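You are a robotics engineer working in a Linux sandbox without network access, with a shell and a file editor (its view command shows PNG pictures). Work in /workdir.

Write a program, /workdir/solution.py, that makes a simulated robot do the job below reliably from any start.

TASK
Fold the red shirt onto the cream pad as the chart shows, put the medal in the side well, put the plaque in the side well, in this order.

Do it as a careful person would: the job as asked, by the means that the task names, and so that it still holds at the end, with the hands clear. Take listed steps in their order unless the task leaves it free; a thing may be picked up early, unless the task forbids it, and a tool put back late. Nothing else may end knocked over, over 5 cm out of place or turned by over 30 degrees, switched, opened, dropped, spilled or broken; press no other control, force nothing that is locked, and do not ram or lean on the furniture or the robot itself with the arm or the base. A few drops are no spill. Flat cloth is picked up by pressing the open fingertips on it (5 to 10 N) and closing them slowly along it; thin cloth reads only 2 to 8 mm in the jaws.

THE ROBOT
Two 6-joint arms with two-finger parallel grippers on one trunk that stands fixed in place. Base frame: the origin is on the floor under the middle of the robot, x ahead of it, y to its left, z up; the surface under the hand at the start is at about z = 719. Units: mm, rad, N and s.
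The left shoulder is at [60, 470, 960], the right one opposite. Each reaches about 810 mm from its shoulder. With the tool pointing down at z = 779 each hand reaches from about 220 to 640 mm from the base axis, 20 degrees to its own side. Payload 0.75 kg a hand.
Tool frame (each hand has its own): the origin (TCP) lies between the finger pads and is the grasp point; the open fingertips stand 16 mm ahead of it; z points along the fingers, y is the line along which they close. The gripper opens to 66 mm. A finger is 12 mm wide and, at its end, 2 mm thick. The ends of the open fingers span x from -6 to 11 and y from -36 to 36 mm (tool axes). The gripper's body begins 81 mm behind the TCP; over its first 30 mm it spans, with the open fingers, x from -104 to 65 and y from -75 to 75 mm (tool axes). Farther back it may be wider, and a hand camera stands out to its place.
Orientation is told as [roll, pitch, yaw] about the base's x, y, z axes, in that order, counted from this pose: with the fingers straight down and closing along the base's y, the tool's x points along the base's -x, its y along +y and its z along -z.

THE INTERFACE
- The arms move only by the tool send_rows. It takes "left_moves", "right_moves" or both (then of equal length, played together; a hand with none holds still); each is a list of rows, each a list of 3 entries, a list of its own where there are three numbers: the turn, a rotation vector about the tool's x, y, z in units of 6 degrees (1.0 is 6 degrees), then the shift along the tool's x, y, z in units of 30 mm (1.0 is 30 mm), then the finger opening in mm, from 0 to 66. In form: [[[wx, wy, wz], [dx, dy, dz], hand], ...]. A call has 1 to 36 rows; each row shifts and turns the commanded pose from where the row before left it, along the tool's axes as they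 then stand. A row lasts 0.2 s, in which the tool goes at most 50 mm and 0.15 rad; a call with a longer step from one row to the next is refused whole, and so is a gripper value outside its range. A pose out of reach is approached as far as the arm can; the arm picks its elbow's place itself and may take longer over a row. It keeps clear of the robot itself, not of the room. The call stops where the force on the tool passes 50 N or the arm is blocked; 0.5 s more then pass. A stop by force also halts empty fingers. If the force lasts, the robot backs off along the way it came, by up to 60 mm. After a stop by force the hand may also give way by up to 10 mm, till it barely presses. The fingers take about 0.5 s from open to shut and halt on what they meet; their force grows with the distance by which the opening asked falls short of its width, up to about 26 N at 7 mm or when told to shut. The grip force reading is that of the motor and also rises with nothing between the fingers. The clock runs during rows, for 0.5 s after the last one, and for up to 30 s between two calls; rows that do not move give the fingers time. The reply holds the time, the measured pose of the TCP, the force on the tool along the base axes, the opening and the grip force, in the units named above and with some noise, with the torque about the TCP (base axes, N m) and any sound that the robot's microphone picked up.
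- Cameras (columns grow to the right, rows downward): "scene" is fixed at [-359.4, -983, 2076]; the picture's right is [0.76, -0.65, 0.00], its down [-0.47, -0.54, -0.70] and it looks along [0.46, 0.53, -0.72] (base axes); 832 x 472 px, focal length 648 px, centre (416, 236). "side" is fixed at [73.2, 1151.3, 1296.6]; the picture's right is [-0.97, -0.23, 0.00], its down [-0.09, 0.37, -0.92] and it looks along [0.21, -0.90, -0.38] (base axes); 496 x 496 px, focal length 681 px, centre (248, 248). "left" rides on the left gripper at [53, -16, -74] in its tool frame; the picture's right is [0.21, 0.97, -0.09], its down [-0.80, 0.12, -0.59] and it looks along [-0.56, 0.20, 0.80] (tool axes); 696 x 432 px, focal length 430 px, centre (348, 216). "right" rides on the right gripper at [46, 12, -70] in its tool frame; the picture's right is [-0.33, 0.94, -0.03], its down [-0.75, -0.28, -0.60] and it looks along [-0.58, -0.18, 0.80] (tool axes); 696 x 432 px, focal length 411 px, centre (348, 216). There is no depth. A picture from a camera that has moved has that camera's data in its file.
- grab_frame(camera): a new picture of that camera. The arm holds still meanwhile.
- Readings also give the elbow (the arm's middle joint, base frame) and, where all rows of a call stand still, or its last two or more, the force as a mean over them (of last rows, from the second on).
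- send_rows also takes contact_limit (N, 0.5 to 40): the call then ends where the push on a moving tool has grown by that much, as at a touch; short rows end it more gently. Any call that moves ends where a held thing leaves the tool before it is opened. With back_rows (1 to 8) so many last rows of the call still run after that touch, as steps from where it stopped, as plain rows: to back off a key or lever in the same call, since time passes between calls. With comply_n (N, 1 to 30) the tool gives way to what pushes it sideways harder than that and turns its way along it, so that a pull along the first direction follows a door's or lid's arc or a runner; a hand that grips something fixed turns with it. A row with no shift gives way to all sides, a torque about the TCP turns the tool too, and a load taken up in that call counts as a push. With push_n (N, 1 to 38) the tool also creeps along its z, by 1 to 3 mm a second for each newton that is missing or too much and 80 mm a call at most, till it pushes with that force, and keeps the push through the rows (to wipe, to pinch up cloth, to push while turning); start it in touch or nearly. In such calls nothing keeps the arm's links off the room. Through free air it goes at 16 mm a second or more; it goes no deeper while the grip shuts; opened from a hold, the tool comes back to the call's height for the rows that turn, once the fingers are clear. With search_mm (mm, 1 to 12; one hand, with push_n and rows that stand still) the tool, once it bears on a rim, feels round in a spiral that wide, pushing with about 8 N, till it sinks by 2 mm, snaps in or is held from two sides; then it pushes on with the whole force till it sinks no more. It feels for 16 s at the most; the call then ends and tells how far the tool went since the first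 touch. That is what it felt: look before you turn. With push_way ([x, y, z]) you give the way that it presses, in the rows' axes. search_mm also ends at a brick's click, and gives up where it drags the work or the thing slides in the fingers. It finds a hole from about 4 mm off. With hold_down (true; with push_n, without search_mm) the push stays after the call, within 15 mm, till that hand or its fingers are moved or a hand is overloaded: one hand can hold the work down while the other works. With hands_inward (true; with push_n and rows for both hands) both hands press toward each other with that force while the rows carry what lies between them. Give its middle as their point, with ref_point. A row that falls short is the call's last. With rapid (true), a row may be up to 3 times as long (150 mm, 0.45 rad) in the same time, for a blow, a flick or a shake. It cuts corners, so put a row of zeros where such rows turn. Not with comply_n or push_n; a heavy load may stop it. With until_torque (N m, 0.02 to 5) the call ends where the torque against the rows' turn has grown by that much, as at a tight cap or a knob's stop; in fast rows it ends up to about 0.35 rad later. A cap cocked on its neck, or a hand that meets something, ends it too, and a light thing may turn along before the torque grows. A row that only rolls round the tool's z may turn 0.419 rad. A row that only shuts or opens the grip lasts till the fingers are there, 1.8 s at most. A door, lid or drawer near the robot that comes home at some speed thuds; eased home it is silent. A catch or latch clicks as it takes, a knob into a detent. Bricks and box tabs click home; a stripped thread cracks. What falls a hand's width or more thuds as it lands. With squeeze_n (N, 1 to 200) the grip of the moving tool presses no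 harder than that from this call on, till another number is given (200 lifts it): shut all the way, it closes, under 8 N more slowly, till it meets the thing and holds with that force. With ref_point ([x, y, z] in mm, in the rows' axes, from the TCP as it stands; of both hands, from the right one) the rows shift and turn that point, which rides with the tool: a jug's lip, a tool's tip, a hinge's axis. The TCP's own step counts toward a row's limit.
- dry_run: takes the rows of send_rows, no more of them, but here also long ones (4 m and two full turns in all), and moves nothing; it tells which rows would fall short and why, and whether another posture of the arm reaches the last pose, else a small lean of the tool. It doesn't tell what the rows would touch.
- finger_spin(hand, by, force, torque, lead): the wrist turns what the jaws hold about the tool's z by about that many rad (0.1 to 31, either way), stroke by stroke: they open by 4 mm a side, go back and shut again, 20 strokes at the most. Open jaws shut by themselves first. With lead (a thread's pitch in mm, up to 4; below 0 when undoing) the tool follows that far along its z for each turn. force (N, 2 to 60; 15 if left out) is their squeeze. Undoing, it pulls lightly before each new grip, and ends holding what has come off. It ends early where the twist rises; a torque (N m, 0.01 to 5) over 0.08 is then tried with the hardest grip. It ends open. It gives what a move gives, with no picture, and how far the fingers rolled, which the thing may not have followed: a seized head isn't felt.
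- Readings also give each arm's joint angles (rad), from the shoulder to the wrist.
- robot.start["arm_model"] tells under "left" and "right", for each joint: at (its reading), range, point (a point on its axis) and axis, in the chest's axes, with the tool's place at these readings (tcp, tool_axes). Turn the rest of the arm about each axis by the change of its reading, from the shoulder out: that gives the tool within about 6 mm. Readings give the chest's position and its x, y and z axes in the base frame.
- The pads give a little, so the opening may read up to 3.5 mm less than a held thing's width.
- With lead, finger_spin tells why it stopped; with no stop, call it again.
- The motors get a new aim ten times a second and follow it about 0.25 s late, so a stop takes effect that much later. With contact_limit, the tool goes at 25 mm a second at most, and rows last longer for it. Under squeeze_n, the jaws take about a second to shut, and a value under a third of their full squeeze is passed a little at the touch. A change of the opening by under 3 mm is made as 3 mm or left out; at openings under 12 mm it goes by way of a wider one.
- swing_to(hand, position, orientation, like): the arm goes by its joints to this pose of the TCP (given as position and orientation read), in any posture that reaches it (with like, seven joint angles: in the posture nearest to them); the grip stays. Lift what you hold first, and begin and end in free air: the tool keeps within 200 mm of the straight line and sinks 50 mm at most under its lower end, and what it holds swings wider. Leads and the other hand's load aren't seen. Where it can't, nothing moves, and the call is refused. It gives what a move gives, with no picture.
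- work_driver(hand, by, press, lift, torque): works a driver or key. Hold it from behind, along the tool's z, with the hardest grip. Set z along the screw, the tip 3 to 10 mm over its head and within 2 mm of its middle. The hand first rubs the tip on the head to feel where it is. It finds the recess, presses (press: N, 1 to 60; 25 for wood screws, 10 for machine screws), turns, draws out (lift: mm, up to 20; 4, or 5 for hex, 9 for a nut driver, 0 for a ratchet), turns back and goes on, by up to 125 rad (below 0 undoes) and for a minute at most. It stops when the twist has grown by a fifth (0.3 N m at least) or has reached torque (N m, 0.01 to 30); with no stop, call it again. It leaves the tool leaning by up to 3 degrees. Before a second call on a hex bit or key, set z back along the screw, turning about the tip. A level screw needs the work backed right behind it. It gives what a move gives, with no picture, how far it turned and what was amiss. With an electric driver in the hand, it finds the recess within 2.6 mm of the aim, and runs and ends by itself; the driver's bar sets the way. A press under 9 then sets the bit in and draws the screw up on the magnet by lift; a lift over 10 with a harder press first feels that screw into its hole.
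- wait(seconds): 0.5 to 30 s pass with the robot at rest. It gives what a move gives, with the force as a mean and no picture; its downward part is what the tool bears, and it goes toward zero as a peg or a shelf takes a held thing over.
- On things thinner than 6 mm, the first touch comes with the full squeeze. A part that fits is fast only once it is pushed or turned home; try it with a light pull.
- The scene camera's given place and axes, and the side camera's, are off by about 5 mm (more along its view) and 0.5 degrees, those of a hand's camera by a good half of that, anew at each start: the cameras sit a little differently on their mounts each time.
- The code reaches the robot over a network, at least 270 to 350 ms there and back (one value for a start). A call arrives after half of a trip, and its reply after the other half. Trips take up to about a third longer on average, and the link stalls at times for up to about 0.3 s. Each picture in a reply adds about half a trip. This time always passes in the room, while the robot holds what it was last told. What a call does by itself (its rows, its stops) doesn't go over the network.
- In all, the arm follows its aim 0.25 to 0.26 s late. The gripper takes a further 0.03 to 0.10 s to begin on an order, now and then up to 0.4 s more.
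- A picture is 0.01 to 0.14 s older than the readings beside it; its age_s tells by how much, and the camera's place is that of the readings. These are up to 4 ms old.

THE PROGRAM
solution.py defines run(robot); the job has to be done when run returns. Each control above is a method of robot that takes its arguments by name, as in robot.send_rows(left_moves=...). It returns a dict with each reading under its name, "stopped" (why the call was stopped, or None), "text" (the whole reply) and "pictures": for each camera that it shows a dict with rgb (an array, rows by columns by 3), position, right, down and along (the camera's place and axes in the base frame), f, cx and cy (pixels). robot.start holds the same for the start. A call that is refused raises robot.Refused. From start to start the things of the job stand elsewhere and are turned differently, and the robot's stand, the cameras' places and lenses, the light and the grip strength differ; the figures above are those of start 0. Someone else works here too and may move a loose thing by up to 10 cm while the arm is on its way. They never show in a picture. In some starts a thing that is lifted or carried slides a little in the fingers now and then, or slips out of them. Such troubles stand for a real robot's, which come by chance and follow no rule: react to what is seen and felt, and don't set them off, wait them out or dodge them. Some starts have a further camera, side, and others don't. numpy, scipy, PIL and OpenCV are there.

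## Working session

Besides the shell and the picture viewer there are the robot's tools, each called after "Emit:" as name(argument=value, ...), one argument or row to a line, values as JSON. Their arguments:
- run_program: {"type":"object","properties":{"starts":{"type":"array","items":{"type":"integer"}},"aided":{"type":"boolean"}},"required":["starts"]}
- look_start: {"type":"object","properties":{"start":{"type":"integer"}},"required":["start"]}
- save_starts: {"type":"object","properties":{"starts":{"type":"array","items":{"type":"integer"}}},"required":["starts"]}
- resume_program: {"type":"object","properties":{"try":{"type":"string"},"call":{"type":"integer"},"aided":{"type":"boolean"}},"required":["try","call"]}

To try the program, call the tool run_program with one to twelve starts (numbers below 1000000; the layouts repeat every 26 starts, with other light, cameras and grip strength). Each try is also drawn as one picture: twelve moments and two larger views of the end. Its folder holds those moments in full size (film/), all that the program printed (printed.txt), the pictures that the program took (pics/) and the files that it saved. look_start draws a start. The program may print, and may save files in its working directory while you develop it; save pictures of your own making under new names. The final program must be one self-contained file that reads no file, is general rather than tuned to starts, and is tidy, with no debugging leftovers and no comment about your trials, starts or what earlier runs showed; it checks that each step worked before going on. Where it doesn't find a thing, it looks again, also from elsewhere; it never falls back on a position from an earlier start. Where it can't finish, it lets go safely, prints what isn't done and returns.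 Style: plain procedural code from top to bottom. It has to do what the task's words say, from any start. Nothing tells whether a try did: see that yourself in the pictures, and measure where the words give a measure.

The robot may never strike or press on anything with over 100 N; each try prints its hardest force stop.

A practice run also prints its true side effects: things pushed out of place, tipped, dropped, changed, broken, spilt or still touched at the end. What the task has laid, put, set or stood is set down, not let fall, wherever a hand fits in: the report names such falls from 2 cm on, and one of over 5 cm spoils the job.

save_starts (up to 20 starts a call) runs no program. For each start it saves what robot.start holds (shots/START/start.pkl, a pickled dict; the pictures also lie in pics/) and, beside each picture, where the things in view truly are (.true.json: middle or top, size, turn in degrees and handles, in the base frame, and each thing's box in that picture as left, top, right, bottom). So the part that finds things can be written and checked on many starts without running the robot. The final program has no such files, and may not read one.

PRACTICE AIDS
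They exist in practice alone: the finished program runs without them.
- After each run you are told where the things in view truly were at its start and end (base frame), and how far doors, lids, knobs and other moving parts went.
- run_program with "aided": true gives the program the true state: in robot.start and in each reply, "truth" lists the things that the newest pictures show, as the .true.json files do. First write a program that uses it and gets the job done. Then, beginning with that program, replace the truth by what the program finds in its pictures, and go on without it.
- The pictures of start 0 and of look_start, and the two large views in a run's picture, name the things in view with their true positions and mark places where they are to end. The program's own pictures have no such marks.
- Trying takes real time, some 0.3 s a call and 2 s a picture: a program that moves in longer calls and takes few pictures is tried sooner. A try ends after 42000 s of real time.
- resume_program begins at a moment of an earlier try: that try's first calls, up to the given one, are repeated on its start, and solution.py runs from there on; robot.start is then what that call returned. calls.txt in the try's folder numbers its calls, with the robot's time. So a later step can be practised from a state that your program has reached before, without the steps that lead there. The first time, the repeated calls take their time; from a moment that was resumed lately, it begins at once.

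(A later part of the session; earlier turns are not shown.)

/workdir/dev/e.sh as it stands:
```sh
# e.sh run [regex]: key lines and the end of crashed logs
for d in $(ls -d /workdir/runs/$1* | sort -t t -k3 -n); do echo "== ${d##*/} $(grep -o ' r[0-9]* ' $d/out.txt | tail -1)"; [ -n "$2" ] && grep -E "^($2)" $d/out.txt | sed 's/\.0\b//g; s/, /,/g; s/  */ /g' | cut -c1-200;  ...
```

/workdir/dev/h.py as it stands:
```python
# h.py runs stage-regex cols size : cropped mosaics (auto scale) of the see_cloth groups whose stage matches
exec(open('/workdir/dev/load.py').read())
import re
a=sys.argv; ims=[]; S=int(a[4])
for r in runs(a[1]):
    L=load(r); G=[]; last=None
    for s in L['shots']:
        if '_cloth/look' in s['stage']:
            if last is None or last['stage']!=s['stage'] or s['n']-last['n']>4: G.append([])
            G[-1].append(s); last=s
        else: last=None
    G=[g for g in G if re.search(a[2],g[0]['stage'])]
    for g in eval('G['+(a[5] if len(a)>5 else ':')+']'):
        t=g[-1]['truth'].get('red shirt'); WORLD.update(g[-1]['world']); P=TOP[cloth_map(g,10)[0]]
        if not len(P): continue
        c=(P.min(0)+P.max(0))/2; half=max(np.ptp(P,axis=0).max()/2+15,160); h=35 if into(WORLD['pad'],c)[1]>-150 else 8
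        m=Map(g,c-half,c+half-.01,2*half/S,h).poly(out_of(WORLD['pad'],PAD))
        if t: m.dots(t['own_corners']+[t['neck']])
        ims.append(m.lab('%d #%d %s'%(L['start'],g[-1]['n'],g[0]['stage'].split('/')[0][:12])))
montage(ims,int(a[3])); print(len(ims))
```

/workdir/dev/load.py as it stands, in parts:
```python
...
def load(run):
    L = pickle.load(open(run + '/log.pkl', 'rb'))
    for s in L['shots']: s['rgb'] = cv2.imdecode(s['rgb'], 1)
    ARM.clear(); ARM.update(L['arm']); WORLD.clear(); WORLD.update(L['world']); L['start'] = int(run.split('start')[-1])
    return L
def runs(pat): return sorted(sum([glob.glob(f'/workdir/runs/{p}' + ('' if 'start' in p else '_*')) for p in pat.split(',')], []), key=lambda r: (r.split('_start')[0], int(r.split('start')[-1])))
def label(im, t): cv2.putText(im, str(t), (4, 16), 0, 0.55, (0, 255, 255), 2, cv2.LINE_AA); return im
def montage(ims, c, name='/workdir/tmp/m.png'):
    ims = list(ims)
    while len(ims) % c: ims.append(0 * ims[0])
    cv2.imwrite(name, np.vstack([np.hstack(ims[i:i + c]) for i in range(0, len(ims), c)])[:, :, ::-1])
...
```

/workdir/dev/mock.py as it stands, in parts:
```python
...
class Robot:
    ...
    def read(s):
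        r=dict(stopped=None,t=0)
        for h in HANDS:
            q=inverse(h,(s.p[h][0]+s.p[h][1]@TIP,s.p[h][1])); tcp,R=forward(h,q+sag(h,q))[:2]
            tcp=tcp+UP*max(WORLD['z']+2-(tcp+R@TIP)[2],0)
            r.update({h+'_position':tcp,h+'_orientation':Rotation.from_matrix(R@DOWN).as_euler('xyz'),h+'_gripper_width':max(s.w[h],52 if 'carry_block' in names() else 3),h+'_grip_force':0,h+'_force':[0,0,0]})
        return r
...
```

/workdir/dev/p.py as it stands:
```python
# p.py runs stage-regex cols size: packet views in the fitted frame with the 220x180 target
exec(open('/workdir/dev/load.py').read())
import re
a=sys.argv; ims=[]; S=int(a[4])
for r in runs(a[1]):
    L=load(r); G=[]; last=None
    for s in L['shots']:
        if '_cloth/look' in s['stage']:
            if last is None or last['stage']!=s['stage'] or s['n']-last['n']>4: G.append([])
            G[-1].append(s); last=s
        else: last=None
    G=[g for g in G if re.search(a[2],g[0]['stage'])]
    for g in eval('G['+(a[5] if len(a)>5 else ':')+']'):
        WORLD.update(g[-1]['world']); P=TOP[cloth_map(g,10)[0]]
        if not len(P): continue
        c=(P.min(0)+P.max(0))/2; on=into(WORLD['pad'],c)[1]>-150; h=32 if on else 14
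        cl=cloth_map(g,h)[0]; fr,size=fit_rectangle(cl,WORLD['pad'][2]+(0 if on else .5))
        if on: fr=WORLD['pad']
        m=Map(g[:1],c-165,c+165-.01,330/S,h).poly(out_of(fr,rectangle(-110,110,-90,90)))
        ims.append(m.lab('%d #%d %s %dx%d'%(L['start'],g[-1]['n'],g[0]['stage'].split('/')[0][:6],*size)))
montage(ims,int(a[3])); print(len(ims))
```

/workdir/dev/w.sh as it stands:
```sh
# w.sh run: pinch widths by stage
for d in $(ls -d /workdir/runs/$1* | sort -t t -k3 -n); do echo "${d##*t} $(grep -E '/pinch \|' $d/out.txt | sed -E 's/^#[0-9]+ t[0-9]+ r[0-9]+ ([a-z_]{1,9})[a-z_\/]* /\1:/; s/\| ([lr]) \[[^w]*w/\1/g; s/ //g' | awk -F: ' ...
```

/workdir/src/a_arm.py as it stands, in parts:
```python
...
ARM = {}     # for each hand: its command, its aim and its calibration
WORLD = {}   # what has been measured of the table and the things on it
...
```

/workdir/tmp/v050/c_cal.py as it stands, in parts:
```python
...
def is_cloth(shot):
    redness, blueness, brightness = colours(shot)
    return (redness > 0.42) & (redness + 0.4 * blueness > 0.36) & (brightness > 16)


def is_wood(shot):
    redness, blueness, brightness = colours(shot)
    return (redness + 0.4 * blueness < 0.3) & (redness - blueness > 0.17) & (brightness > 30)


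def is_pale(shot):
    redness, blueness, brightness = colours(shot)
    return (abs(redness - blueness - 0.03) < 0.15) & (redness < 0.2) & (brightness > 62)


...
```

```bash
cd /workdir; sh dev/w.sh 051; sh dev/e.sh 051 'onpad'; python3 dev/r.py 051 300 5; python3 dev/p.py 051 'centre' 9 215
```

```text
289  take_slee:l2.8>r2.8 fold_near:l1.6r2.5 lay_acros:l2.5r4.1>l4.1 fold_far_:l2.3r2.1 fold_in_h:l3.0r3.5 tow_onto_:l8.1
312 
315  take_slee:l1.9>r2.2 fold_near:l1.6r2.6 lay_acros:l2.6r4.2>l3.2 fold_far_:l0.0r2.2>l3.8 fold_in_h:l1.9r3.8 tow_onto_:l4.2>l8.0
317  take_slee:l2.6>r2.4 fold_near:l2.0r2.4 lay_acros:l3.5r3.5 fold_far_:l2.4r2.4 fold_in_h:l3.5r3.3 tow_onto_:l5.9
319  take_slee:l2.3>r2.7 fold_near:l2.1r2.0 lay_acros:l3.2r3.4 fold_far_:l2.5r2.0 fold_in_h:l2.9r4.5 tow_onto_:l6.6
321  take_slee:l2.7>r2.4 fold_near:l1.8r2.4 lay_acros:l3.3r3.3 fold_far_:l2.7r2.1 fold_in_h:l2.7r3.3 tow_onto_:l4.2>l8.1
331  take_slee:l2.6>r2.3 fold_near:l3.2r2.6 lay_acros:l5.5r3.5 fold_far_:l2.3r2.6 fold_in_h:l2.9r2.3 tow_onto_:l7.0
332  take_slee:l2.7>r2.3 fold_near:l2.0r2.0 lay_acros:l3.1r2.7>r3.5 fold_far_:l1.6r2.3 fold_in_h:l2.7r4.3 tow_onto_:l4.3>l4.3>l7.4
334 
336  take_slee:l2.3>r2.1 fold_near:l1.9r2.7 lay_acros:l4.2r3.8 fold_far_:l2.1r2.3 fold_in_h:l3.8r3.1 tow_onto_:l6.5
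== 051_start289  r 
#200 t383 r1948 centre_on_pad/see_box/look/swing | l [387 341 376] e[ 0 -1  0] F[3 0 2] w65.8 
#201 shot 62 left centre_on_pad/see_box/look S [[481,338,756],[472,307,757],[369,331,752],[389,244,761],[477,299,757]] top 785
#203 t386 r1951 withdraw/swing | l [330 420 274] e[0 0 1] F[2 0 1] w65.8 | r [ 331 -420  272] e[ 1  0 -1] F[2 1 1] w66.0 
== 051_start312  r 
#20 shot 12 left survey 
#21 shot 13 right survey 
#23 t34 r31 withdraw/swing | l [330 420 281] e[0 0 0] F[ 2 -2  1] w66.0 | r [ 331 -420  282] e[1 0 1] F[1 2 0] w66.0 
== 051_start315  r 
onpad tow [386.6 318.58 -0.04] [-0.44 13.74] 12.6 [206.4 168.6] (45,15)
onpad shove [386.77 318.84 -0.04] [ 0.3 13.08] 11.1 [205.29 170.37] (45,15)
onpad pat [386.66 318.83 -0.05] [-0.89 12.32] 10.7 [207.16 169.73] (39,13)
== 051_start317  r 
onpad tow [524.73 483.67 -0.23] [1.71 3.46] 2.8 [202.46 189.39] (34,12)
onpad shove [525.43 485.15 -0.23] [1.03 1.12] 2.8 [203.12 189.88] (34,12)
onpad pat [525.35 484.84 -0.23] [-0.42 2.53] 3.1 [206.15 188.09] (33,10)
== 051_start319  r 
onpad tow [424.58 609.33 -0.17] [3.55 3.37] 4.4 [205.61 181.96] (35,11)
onpad shove [424.63 609.54 -0.17] [3.45 3.89] 4.8 [206.25 181.25] (35,11)
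onpad pat [424.58 609.72 -0.18] [2.22 3.76] 4.6 [208.21 181.96] (34,9)
== 051_start321  r 
onpad tow [451.71 405.08 0.07] [-7.88 -2.21] 1.2 [209.69 181.11] (39,13)
onpad shove [451.05 405.04 0.07] [-4.63 -1.52] 1 [208.8 182.49] (39,12)
onpad pat [446.93 404.65 0.07] [-1.55 -0.51] 1.4 [210.27 183.85] (36,11)
== 051_start331  r 
onpad tow [342.73 404.88 0.19] [-5.8 3.58] 1.1 [202.38 170.29] (32,11)
onpad shove [346.08 403.97 0.19] [-2.76 1.46] 0.8 [199.7 171.34] (31,11)
onpad pat [345.83 403.72 0.19] [-3.35 2.32] -1.4 [205.03 169.98] (30,10)
== 051_start332  r 
onpad tow [548.44 392.96 -0.18] [ 11.1 -14.91] -3.7 [203.72 221.2 ] (48,14)
onpad shove [548.42 392.88 -0.18] [ 8.43 -13.62] -1.5 [205.45 222.66] (48,14)
onpad pat [548.45 392.73 -0.18] [ 7.37 -13.82] -2.8 [208.22 223.65] (49,12)
== 051_start334  r 
#43 t82 r112 park_blocks/carry_block/draw_near/shove/swing | r [ 179 -378  129] e[ 0 -2  3] F[2 2 0] w24.5 | l [330 419 276] e[ 0 -1  2] F[ 3 -1  1] w66.0 
#46 t85 r115 park_blocks/carry_block/draw_near/shove/touch_down/move | r [ 178 -380  111] e[0 0 0] F[0 0 1] w24.5 {'right hand out of reach, approached as far as the arm can': "row 1 (row 1: the arm would meet the robot's body; short by 63.0 mm and 0.087 rad)"
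#48 t88 r118 withdraw/swing | l [330 419 276] e[ 0 -1  2] F[3 0 0] w66.0 | r [ 328 -421  268] e[-2 -1 -7] F[-2  0 -1] w66.0 
== 051_start336  r 
onpad tow [571.59 456.5 -0.06] [ -8.78 -11.33] -1.6 [206.09 197.57] (35,12)
#213 t428 r2165 centre_on_pad/see_box/look/swing | l [552 497 374] e[-1  3 -1] F[-4 -1 -2] w65.9 
#214 shot 63 left centre_on_pad/see_box/look S [[672,491,741],[654,395,746],[544,435,736],[565,414,746],[661,430,742]] top 767
#216 t433 r2169 withdraw/swing | l [330 419 287] e[ 0 -1  1] F[2 0 1] w65.9 | r [ 333 -419  284] e[ 3  1 -3] F[2 0 0] w65.9 
051_start289 none
051_start312 none
 315 hull 222x177 c(  3, 14) a 12 fill 0.90 | med 207x169 c(  0, 12) a 10 out(far,l,near,r) [13  3  4  3] | vs target [13 18  9  1] | N [107 -13] top 39
 317 hull 211x204 c(  0, -3) a  3 fill 0.91 | med 206x188 c(  0,  2) a  2 out(far,l,near,r) [ 3  2  2 13] | vs target [-1 10 -3 12] | N [ 96 -14] top 33
 319 hull 216x199 c(  2,  0) a  5 fill 0.90 | med 208x181 c(  2,  3) a  4 out(far,l,near,r) [ 4  5  4 12] | vs target [ 5 15  0  5] | N [79 -2] top 34
 321 hull 222x199 c( -4,  1) a  2 fill 0.89 | med 210x183 c( -1,  0) a  1 out(far,l,near,r) [ 4 11  9  3] | vs target [-1 14  7  5] | N [84  8] top 36
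 331 hull 220x189 c(  1, -5) a  0 fill 0.86 | med 204x170 c( -3,  2) a -1 out(far,l,near,r) [14  3  3 15] | vs target [ 2  0 -2 10] | N [103 -13] top 30
 332 hull 224x235 c(  6,-13) a -2 fill 0.88 | med 208x223 c(  7,-13) a -2 out(far,l,near,r) [7 6 9 4] | vs target [12 11 -7 45] | N [89 13] top 49
051_start334 none
 336 hull 213x212 c(-10,-15) a -2 fill 0.91 | med 205x197 c( -8,-11) a -1 out(far,l,near,r) [ 2  3  5 12] | vs target [-12   4   7  34] | N [88 -8] top 35
19
```

View /workdir/tmp/m.png

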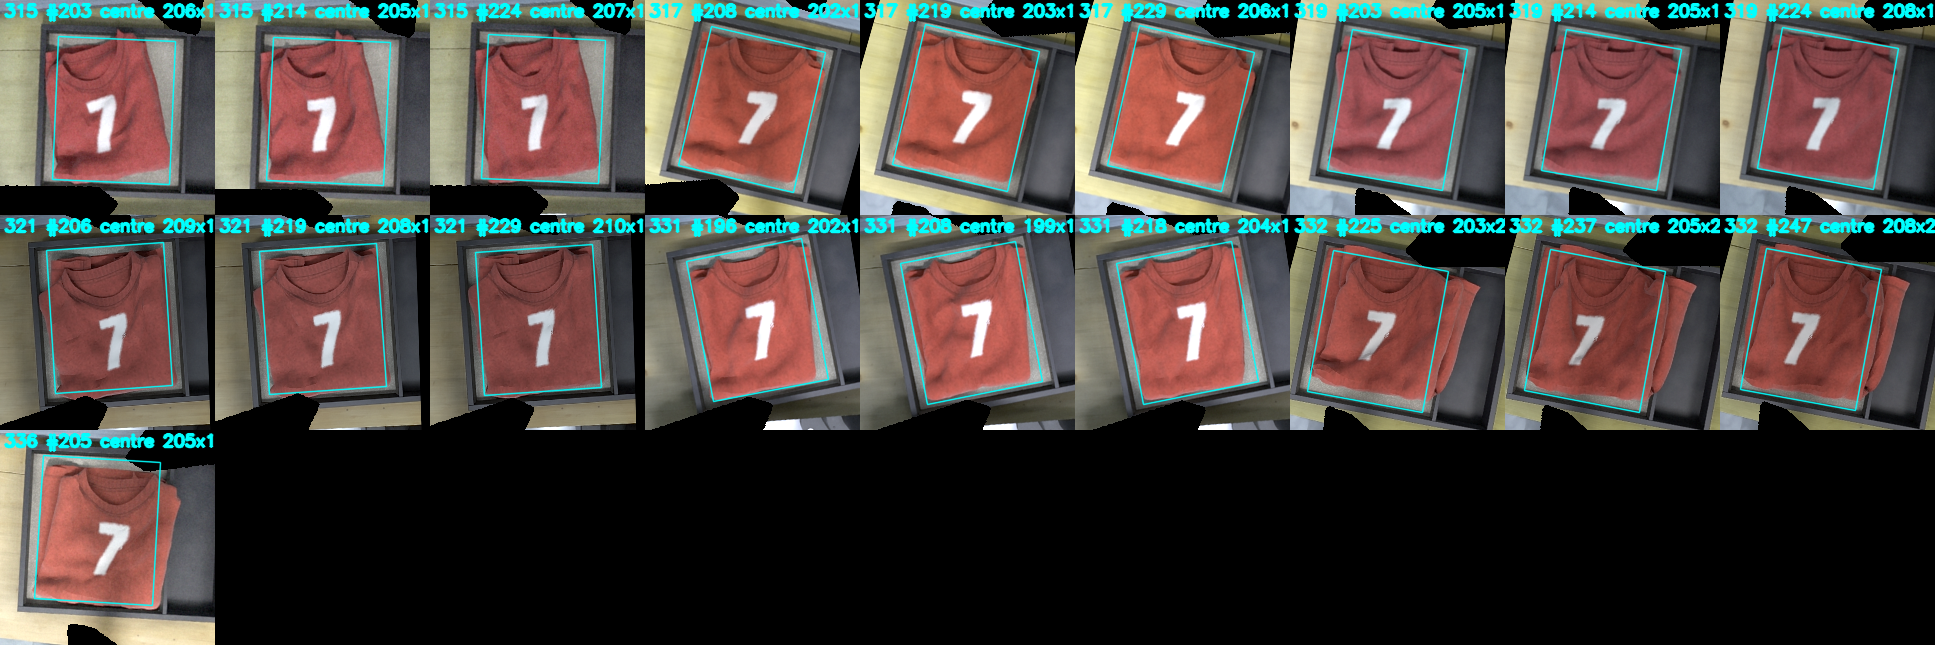

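```bash
cd /workdir && cat > tmp/t3.py <<'EOF'
exec(open('/workdir/dev/load.py').read())
ims=[]
def show(s,t):
    m=np.dstack([is_cloth(s),is_wood(s),is_pale(s)]).astype(np.uint8)*200
    ims.extend([label(cv2.resize(s['rgb'],(464,288)),t),cv2.resize(m,(464,288))])
for r in runs('051_start289,051_start336'):
    L=load(r); show(L['shots'][-2],L['start']); print(L['shots'][-1]['world']['pad'],WORLD['pad'],WORLD['table'],[s['n'] for s in L['shots'] if 'see_box' in s['stage']])
L=load(runs('051_start312')[0]); show(L['shots'][0],312); print(ARM['left']['cast'])
L=load(runs('051_start334')[0]); show(L['shots'][-1],334); print(WORLD['table'],WORLD['medal'],WORLD['z'])
montage(ims,4,'tmp/m2.png')
EOF
python3 tmp/t3.py; python3 dev/h.py 051_start332,051_start336,051_start315 'lay_ac|fold_far|turn_s|fold_in|bring' 6 300 ':6'
```

```text
[385.7 315.7  -0. ] [385.7 315.7  -0. ] [ 228.3 -619.     0. ] [184, 186, 199, 201]
[571.6 456.5  -0.1] [581.6 461.5  -0.1] [ 267.1 -479.4   -0.1] [184, 186, 201, 203, 212, 214]
[1.2 1.  0.7]
[  96.4 -536.3   -0.2] [ 168.5 -369.7    0.3] 725.8544303947768
18
```

View /workdir/tmp/m2.png

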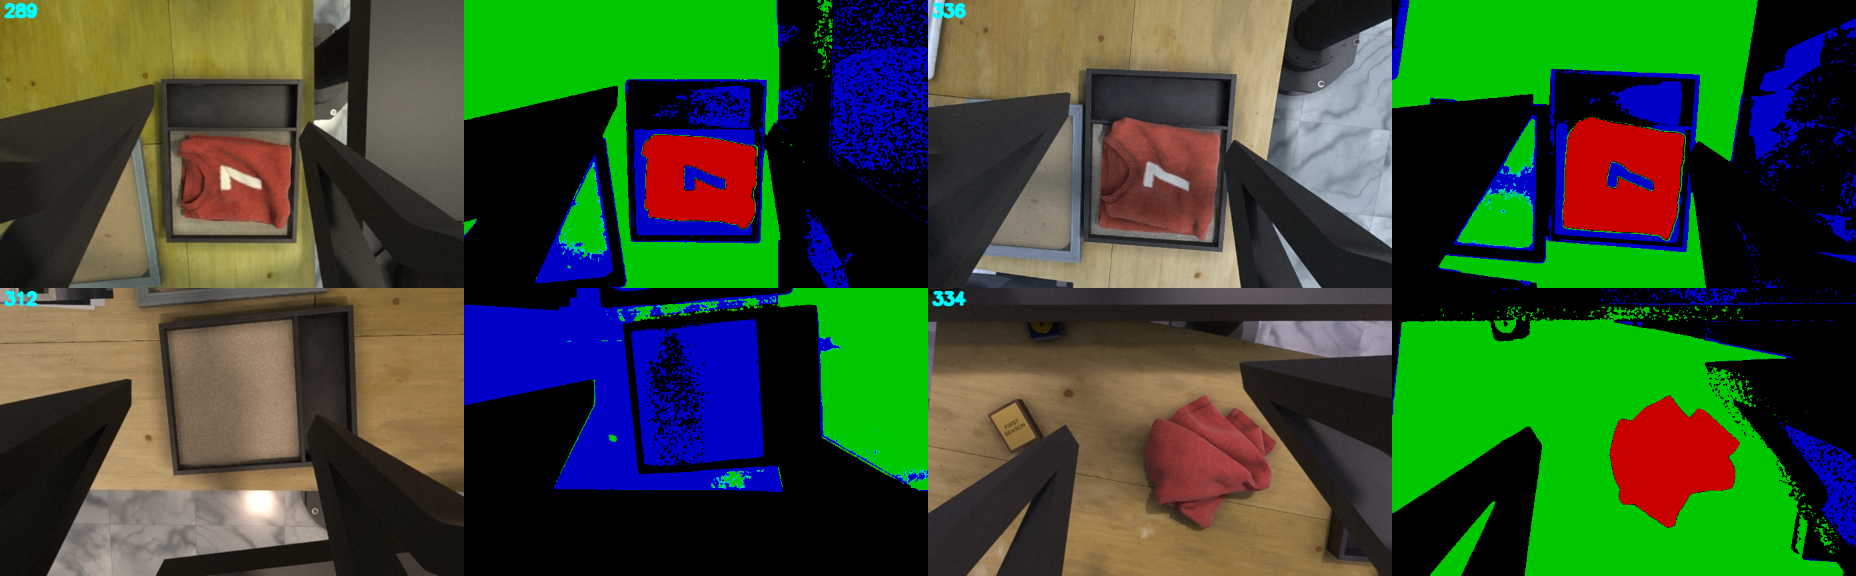

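View /workdir/tmp/m.png

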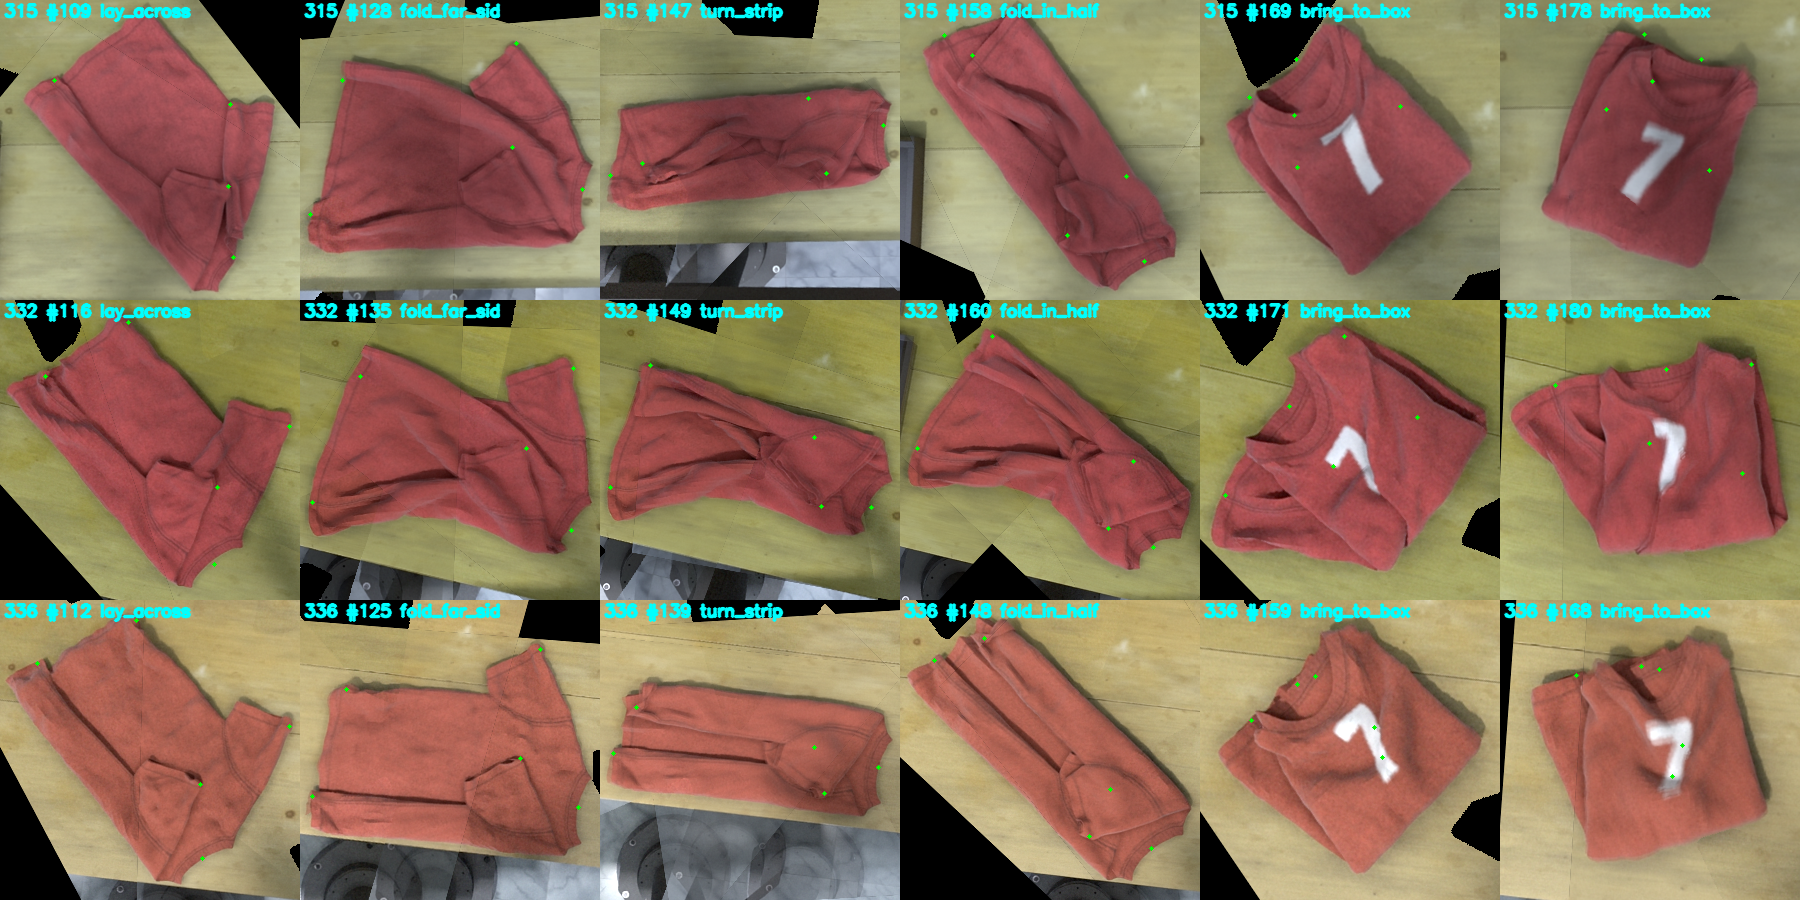

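```bash
cd /workdir && ls && wc -l src/*.py && cat src/a_arm.py src/b_cam.py
```

```text
__pycache__
dev
pics
runs
shots
solution.py
src
start0
tmp
  365 src/a_arm.py
   55 src/b_cam.py
  171 src/c_cal.py
  213 src/d_see.py
  141 src/e_blocks.py
  281 src/f_cloth.py
  148 src/g_pack.py
   51 src/z_run.py
 1425 total
"""Fold the red shirt onto the pad of the shadow box, then put the medal and the plaque in its side well.

Lengths are in mm, angles in rad. A pose is (fingertip position, tool axes, finger opening).
A frame is (x, y, angle) on the table. The shirt's own frame has u across the body and v from hem to collar.
"""
import itertools
import re

import cv2
import numpy as np
from scipy import ndimage
from scipy.optimize import least_squares
from scipy.spatial import cKDTree
from scipy.spatial.transform import Rotation

HANDS = ('left', 'right')
SIDE = {'left': 1.0, 'right': -1.0}
QUARTER = np.pi / 2
UP = np.array([0.0, 0.0, 1.0])
DOWN = np.diag([-1.0, 1.0, -1.0])
TIP = np.array([2.5, 0.0, 16.0])
TABLE_Z = 719.0   # nominal; the calibration measures it
DECK = np.array([170.0, 835.0])   # x and z of the front edge of the deck that the arms stand on
LIMITS = np.array([[-3.0, -1.8, 0.58, -1.6, 0.1, -3.04], [3.0, 1.215, 3.1, 1.6, 2.19, 3.04]])   # the joints' usable ranges
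SPARE = np.array([0.06, 0.05, 0.1, 0.3, 0.15, 0.12])   # kept free at their ends when planning
FRICTION = np.radians([0.21, 0.72, 0.5, 0.15, 0.12, 0.4])   # by how much each joint trails its command
SAG = np.radians([0, 0.15, 0.125, 0.65, 0.6, 0])            # give of each joint per N m
HAND_BALLS = np.array([[0, 0, 0, 30], [0, 0, -50, 50], [0, 38, -97, 40], [0, -38, -97, 40], [-65, 0, -100, 45],
                       [35, 0, -95, 35], [0, 0, -150, 50], [0, 0, -200, 50]], float)
HAND_CORNERS = np.array([[x, side * y, z] for x, y, z in ((0, 40, 0), (22, 75, -97), (-25, 75, -97), (65, 35, -80),
                                                          (-106, 25, -105)) for side in (1, -1)], float)

STATE = {}   # the robot and its latest readings
ARM = {}     # for each hand: its command, its aim and its calibration
WORLD = {}   # what has been measured of the table and the things on it


class Trouble(Exception):
    """A step did not work."""


class Moved(Trouble):
    """A thing is no longer where it was seen."""


# ---------------------------------------------------------------- geometry

def rot(vector):
    return cv2.Rodrigues(np.array(vector, float))[0]


def rotvec(matrix):
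    return Rotation.from_matrix(matrix).as_rotvec()


def unit(vector):
    return np.asarray(vector, float) / max(np.linalg.norm(vector), 1e-9)


def wrap(angle, period=2 * np.pi):
    return (angle + period / 2) % period - period / 2


def heading(vector):
    return np.arctan2(vector[1], vector[0])


def turned(points, angle):
    c, s = np.cos(angle), np.sin(angle)
    return np.asarray(points, float)[..., :2] @ np.array([[c, s], [-s, c]])


def out_of(frame, points):
    """Points given in a frame, as base x, y."""
    return turned(points, frame[2]) + frame[:2]


def into(frame, points):
    """Base points, as seen in a frame."""
    return turned(np.asarray(points, float)[..., :2] - frame[:2], -frame[2])


def over(xy, height=0.0):
    return np.array([xy[0], xy[1], WORLD['z'] + height])


# ---------------------------------------------------------------- arm model

def shoulder(hand):
    return np.array([60.0, 470.0 * SIDE[hand], 960.0])


def bearing(hand, point):
    return heading(np.asarray(point)[:2] - shoulder(hand)[:2])


def reach(hand, points):
    return np.linalg.norm(np.asarray(points)[..., :2] - shoulder(hand)[:2], axis=-1)


def forward(hand, q):
    """TCP, tool axes, joint axes and joint places at these joint angles."""
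    base, R = shoulder(hand), rot([0, 0, q[0]])
    axes = [UP, R[:, 1], R[:, 1]]
    elbow = base + R @ rot([0, q[1], 0]) @ [60, 0, 300]
    R = R @ rot([0, q[1] + q[2], 0])
    wrist = elbow + 300 * R[:, 2]
    axes.append(R[:, 2])
    R = R @ rot([0, 0, q[3]])
    axes.append(R[:, 1])
    R = R @ rot([0, q[4], 0]) @ rot([0, 0, q[5]])
    axes.append(R[:, 2])
    return wrist + 200 * R[:, 2], R, np.array(axes), np.array([base, base, elbow, wrist, wrist, wrist])


def inverse(hand, pose):
    """Joint angles for a pose."""
    R = pose[1]
    wrist = pose[0] - R @ TIP - 200 * R[:, 2] - shoulder(hand)
    swing_angle, radius, distance = heading(wrist), np.hypot(*wrist[:2]), np.linalg.norm(wrist)
    upper = np.arctan2(radius, wrist[2]) - np.arccos(min((3600 + distance ** 2) / (611.88 * distance), 1))
    fore = np.arctan2(radius - 305.94 * np.sin(upper), wrist[2] - 305.94 * np.cos(upper))
    M = (rot([0, 0, swing_angle]) @ rot([0, fore, 0])).T @ R
    return np.array([swing_angle, upper - 0.1974, fore - upper + 0.1974, np.arctan2(M[1, 2], M[0, 2]),
                     np.arccos(np.clip(M[2, 2], -1, 1)), np.arctan2(M[2, 1], -M[2, 0])])


def pose_at(hand, q):
    tcp, R = forward(hand, q)[:2]
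    return tcp + R @ TIP, R


def sag(hand, q):
    _, R, axes, places = forward(hand, q)
    links = [((places[1] + places[2]) / 2, 0.8), ((places[2] + places[3]) / 2, 0.75), (places[3] + 80 * R[:, 2], 1.0)]
    return SAG * [sum(mass * np.cross(centre - places[k], -9.81e-3 * UP) @ axes[k]
                      for centre, mass in links[min(max(k - 1, 0), 2):]) for k in range(6)]


def arm_gap(angles):
    """Least distance between the two arms, modelled as balls."""
    balls = []
    for hand in HANDS:
        tcp, R, _, places = forward(hand, angles[hand])
        balls.append(np.vstack([np.c_[tcp + HAND_BALLS[:, :3] @ R.T, HAND_BALLS[:, 3]],
                                np.c_[np.linspace(places[2], places[3], 6)[:5], [45.0] * 5]]))
    a, b = balls
    return (np.linalg.norm(a[:, None, :3] - b[None, :, :3], axis=2) - a[:, None, 3] - b[None, :, 3]).min()


def tool_axes(yaw, tilt=0.0, toward=0.0):
    """Fingers down, closing across the direction yaw, and then tilted to point toward a direction."""
    return rot(np.array([np.sin(toward), -np.cos(toward), 0]) * tilt) @ rot([0, 0, yaw]) @ DOWN


def yaw_of(pose):
    z = pose[1][:, 2]
    upright = rot(unit(np.cross(z, -UP)) * np.arccos(np.clip(-z[2], -1, 1))) @ pose[1] @ DOWN
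    return heading(upright[:, 0])


def deck_gap(pose):
    return ((pose[0] + HAND_CORNERS @ pose[1].T)[:, ::2] - DECK).max(1).min()


def feasible(hand, pose, spare=1.0):
    q = inverse(hand, pose)
    return bool(np.all(np.minimum(q - LIMITS[0], LIMITS[1] - q) > spare * SPARE)) and deck_gap(pose) > 15 * spare


def within_reach(hand, pose, spare=1.0):
    """The pose, with the tool leaning as far as the deck and the arm need, or else drawn toward the shoulder."""
    def misfit(q):
        point, R = pose_at(hand, q)
        return np.r_[(point - pose[0]) * [1, 1, 3], 8 * rotvec(R.T @ pose[1]), 3 * min(deck_gap((point, R)) - 16 * spare, 0)]

    if feasible(hand, pose, spare):
        return pose
    low, high = LIMITS[0] + spare * SPARE, LIMITS[1] - spare * SPARE
    q = least_squares(misfit, np.clip(inverse(hand, pose), low, high), bounds=(low, high), ftol=1e-4, max_nfev=60).x
    return *pose_at(hand, q), pose[2]


def at(hand, xy, height, yaw, opening=0.0, lean=0.2):
    """Pose at a height over the table."""
    way = bearing(hand, xy)
    yaw = way + np.clip(wrap(yaw - way), -2.85, 2.85)
    return within_reach(hand, (over(xy, height), tool_axes(yaw, lean, way), opening))


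def level(hand, xy, yaw, opening, slack=0.8, lean=0.15):
    """Pose with both fingertips on the table, its yaw as near to the wish as the reach allows."""
    options = sorted(itertools.product(np.arange(-0.6, 0.95, 0.04), np.arange(-1.1, 1.11, 0.1)),
                     key=lambda option: abs(option[0] - lean) + 0.3 * abs(option[1]) + 9 * max(abs(option[1]) - slack, 0))
    way = bearing(hand, xy)
    for short, (tilt, turn) in itertools.product(range(0, 50, 7), options):
        outward = np.sign(np.cos(yaw + turn - way))
        pose = over(xy - turned([short, 0], way)), tool_axes(yaw + turn, outward * tilt, yaw + turn), opening
        if feasible(hand, pose):
            return pose
    raise Trouble('a place to grip is out of reach')


def raised(pose, height, opening=None):
    return pose[0] + height * UP, pose[1], pose[2] if opening is None else opening


# ---------------------------------------------------------------- moving

def read_pose(hand):
    readings = STATE['readings']
    R = Rotation.from_euler('xyz', readings[hand + '_orientation']).as_matrix() @ DOWN
    return np.array(readings[hand + '_position'], float) + R @ TIP, R


def true_pose(hand):
    return pose_at(hand, inverse(hand, read_pose(hand)) + ARM[hand]['error'][:6])


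def other(hand):
    return HANDS[hand == 'left']


def width(hand):
    return STATE['readings'][hand + '_gripper_width']


def aim(hand):
    return ARM[hand]['aim']


def synchronise(hand, opening):
    """Take the command and the aim from where the arm stands."""
    q = inverse(hand, read_pose(hand))
    ARM[hand].update(command=forward(hand, q - sag(hand, q))[:2], aim=(*true_pose(hand), opening), play=np.zeros(6),
                     trim=np.zeros(3))


def trim(hands):
    """Make up, till the next swing, for how far the free hands rest off their aims."""
    for hand in hands:
        ARM[hand]['trim'] = ARM[hand]['trim'] + aim(hand)[0] - true_pose(hand)[0]


def step_to(hand, pose):
    """Turn and shift of the command that lead the fingertips on to a pose despite sag and friction."""
    arm, pose = ARM[hand], within_reach(hand, pose, 0.5)
    play = np.clip(arm['play'] + (inverse(hand, pose) - inverse(hand, arm['aim'])) / 0.004, -1, 1)
    q = inverse(hand, (pose[0] + arm['trim'], pose[1]))
    tcp, R = forward(hand, np.clip(q - arm['error'][:6] - sag(hand, q) + FRICTION * play, *LIMITS))[:2]
    last_tcp, last_R = arm['command']
    arm.update(command=(tcp, R), aim=pose, play=play)
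    return rotvec(last_R.T @ R), last_R.T @ (tcp - last_tcp)


def send(rows, **options):
    """Play rows, and return how many were played before one fell short."""
    robot = STATE['robot']
    rapid = any(np.linalg.norm(turn) > 1.41 or np.linalg.norm(shift) > 1.65 for hand in rows for turn, shift, _ in rows[hand])
    try:
        reply = STATE['readings'] = robot.send_rows(**{hand + '_moves': rows[hand] for hand in rows}, **options, rapid=rapid)
    except robot.Refused as refusal:
        reply = {'stopped': f'refused: {refusal}'}
    short = re.search(r'row (\d+)', ' '.join(str(reply[key]) for key in reply if 'out of reach' in key))
    if reply['stopped'] or short:
        for hand in rows:
            synchronise(hand, 0.0 if STATE['readings'][hand + '_grip_force'] > 5 else np.clip(width(hand), 0, 66))
    if reply['stopped']:
        raise Trouble(f'a move was {reply["stopped"]}')
    return int(short.group(1)) - 1 if short else np.inf


def follow(paths, **options):
    """Play equally long paths of poses, one for each hand that moves. Poses that fall short on the way are skipped."""
    stations, done = list(zip(*paths.values())), 0
    while done < len(stations):
        rows, reached = {hand: [] for hand in paths}, []
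        while done < len(stations) and len(reached) <= 28:
            steps = {hand: step_to(hand, pose) for hand, pose in zip(paths, stations[done])}
            count = 1 + int(max(max(np.linalg.norm(turn) / 0.44, np.linalg.norm(shift) / 145) for turn, shift in steps.values()))
            for hand, (turn, shift) in steps.items():
                rows[hand] += [[(turn / count / np.radians(6)).tolist(), (shift @ rot(turn * k / count) / count / 30).tolist(),
                                float(aim(hand)[2])] for k in range(count)]
            done += 1
            reached += [done] * count
        played = send(rows, **options)
        if played < len(reached):
            done = reached[played]
            miss = max(np.linalg.norm(aim(hand)[0] - path[-1][0]) for hand, path in paths.items())
            if done == len(stations) and miss > 25:
                raise Trouble('a move fell short')


def lines(stations, step):
    """Paths along straight lines through stations, each a pose for every hand that moves."""
    paths = {hand: [aim(hand)] for hand in stations[0]}
    for station in stations:
        legs = {hand: (paths[hand][-1], pose[0] - paths[hand][-1][0], rotvec(paths[hand][-1][1].T @ pose[1]))
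                for hand, pose in station.items()}
        count = int(np.ceil(max(max(np.linalg.norm(shift) / step, np.linalg.norm(turn[:2]) / 0.12, abs(turn[2]) / 0.25,
                                    1e-3) for _, shift, turn in legs.values())))
        for hand, (start, shift, turn) in legs.items():
            paths[hand] += [(start[0] + shift * t, start[1] @ rot(turn * t), station[hand][2])
                            for t in np.arange(1, count + 1) / count]
    return {hand: path[1:] for hand, path in paths.items()}


def move(*stations, step=35.0, **options):
    follow(lines(stations, step), **options)


def rest(hand):
    return np.array([330, 420 * SIDE[hand], 1000.0]), tool_axes(-0.2 * SIDE[hand]), aim(hand)[2]


def swing(goals):
    """Go through free air by the joints, in an order that keeps the arms apart."""
    def clearance(legs):
        now, gaps = {hand: inverse(hand, aim(hand)) for hand in HANDS}, []
        for leg in legs:
            then = {**now, **{hand: inverse(hand, pose) for hand, pose in leg.items()}}
            gaps += [arm_gap({hand: now[hand] + (then[hand] - now[hand]) * t for hand in HANDS})
                     for t in np.linspace(0, 1, 15)]
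            now = then
        return min(min(gaps) - min(30, gaps[0] - 3, gaps[-1] - 3 if len(goals) == 2 else 30), 0)

    singly = [{hand: pose} for hand, pose in goals.items()]
    orders = [[goals], singly, singly[::-1]]
    empty = [hand for hand in HANDS if aim(hand)[2] > 0 or width(hand) < 0.4]
    orders += [[{hand: rest(hand)}] + legs for hand in empty for legs in (singly, singly[::-1])]
    orders += [[{hand: rest(hand) for hand in empty}, goals]] if empty else []
    for leg in next((legs for legs in orders if clearance(legs) == 0), None) or max(orders, key=clearance):
        ends = {hand: (inverse(hand, aim(hand)), inverse(hand, pose)) for hand, pose in leg.items()}
        count = 1 + int(max(np.max(np.abs(b - a) / [0.12, 0.12, 0.12, 0.2, 0.2, 0.3]) for a, b in ends.values()))
        paths = {hand: [] for hand in leg}
        for hand, (a, b) in ends.items():
            floor, ARM[hand]['trim'] = min(aim(hand)[0][2], leg[hand][0][2]), np.zeros(3)
            for t in np.arange(1, count + 1) / count:
                point, R = pose_at(hand, a + (b - a) * t)
                paths[hand].append((point + max(floor - point[2], 0) * UP, R, leg[hand][2]))
        follow(paths)


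def touch_down(poses, press):
    """Lower the fingertips till they bear on what lies under them, and return poses that press that much deeper."""
    move({hand: raised(pose, 75) for hand, pose in poses.items()}, {hand: raised(pose, 28) for hand, pose in poses.items()})
    trim(poses)
    move({hand: raised(pose, 8) for hand, pose in poses.items()},
         {hand: raised(pose, 8 * abs(pose[1][2, 0]) - 3) for hand, pose in poses.items()})
    for _ in range(4):
        free = {hand: raised(aim(hand), -5) for hand in poses if true_pose(hand)[0][2] - aim(hand)[0][2] < 2.5}
        if not free:
            break
        move(free)
    return {hand: raised(pose, true_pose(hand)[0][2] - pose[0][2] - press) for hand, pose in poses.items()}


def shove(hand, start, end, yaw, turn, height, opening=66.0):
    """Press the fingertips on a thing and slide it along."""
    pose = at(hand, start, height, yaw, opening, 0.0)
    swing({hand: raised(pose, 100), other(hand): rest(other(hand))})
    height = touch_down({hand: pose}, 4.0)[hand][0][2] - WORLD['z']
    move(*[{hand: at(hand, start + (end - start) * t, height, yaw + turn * t, opening, 0.0)} for t in np.linspace(0, 1, 5)],
         step=25)
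    move({hand: raised(aim(hand), 100)})


# ---------------------------------------------------------------- cameras

def camera_axes(picture):
    return np.array([picture['right'], picture['down'], picture['along']], float).T


def begin(robot):
    STATE.update(robot=robot, readings=robot.start)
    WORLD.clear()
    WORLD['z'] = TABLE_Z
    for hand in HANDS:
        picture = robot.start['pictures'].get(hand) or robot.grab_frame(camera=hand)['pictures'][hand]
        point, R = read_pose(hand)
        ARM[hand] = dict(error=np.zeros(12), mount=(R.T @ (picture['position'] - point), R.T @ camera_axes(picture)))
        synchronise(hand, 66.0)


def photograph(hand):
    """A picture from a hand's camera, with the joint angles as they were read."""
    shot = dict(STATE['robot'].grab_frame(camera=hand)['pictures'][hand], hand=hand)
    offset, axes = ARM[hand]['mount']
    R = Rotation.from_matrix(camera_axes(shot) @ axes.T).as_matrix()
    shot['q'] = inverse(hand, (shot['position'] - R @ offset, R))
    return shot


def viewpoint(hand, xy, distance, wide=None):
    """Pose that shows a place between the fingers, from as straight above as the arm allows.

    wide is the direction along which the picture's long side should lie.
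    """
    offset, axes = ARM[hand]['mount']
    ray, way, roll = unit(axes @ [0, -0.12, 1]), bearing(hand, xy), inverse(hand, aim(hand))[5]
    for tilt in np.arange(0, 1.2, 0.06):
        sight, options = tool_axes(0, tilt, way)[:, 2], []
        for yaw in np.arange(-3.1, 3.1, 0.15):
            R = tool_axes(way + yaw)
            R = rot(unit(np.cross(R @ ray, sight)) * np.arccos(R @ ray @ sight)) @ R
            pose = over(xy) - sight * distance - R @ offset, R, 66.0
            q = inverse(hand, pose)
            askew = 0 if wide is None else abs(wrap(heading(R @ axes[:, 0]) - wide, np.pi))
            if feasible(hand, pose) and askew < 0.2 + tilt:
                options.append((askew + 0.05 * abs(q[5] - roll), pose))
        if options:
            return min(options, key=lambda option: option[0])[1]
    raise Trouble('a place cannot be looked at')


def hover(hand, pose, height):
    """The pose, open and drawn up so that the camera shows where its fingertips were."""
    ray = pose[1] @ ARM[hand]['mount'][1] @ [0, -0.3, 1]
    point = pose[0] + height * np.r_[ray[:2] / min(ray[2], -0.7), 1]
    return within_reach(hand, (np.maximum(point, [DECK[0] + 60, -np.inf, 0]), pose[1], 66.0))
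```

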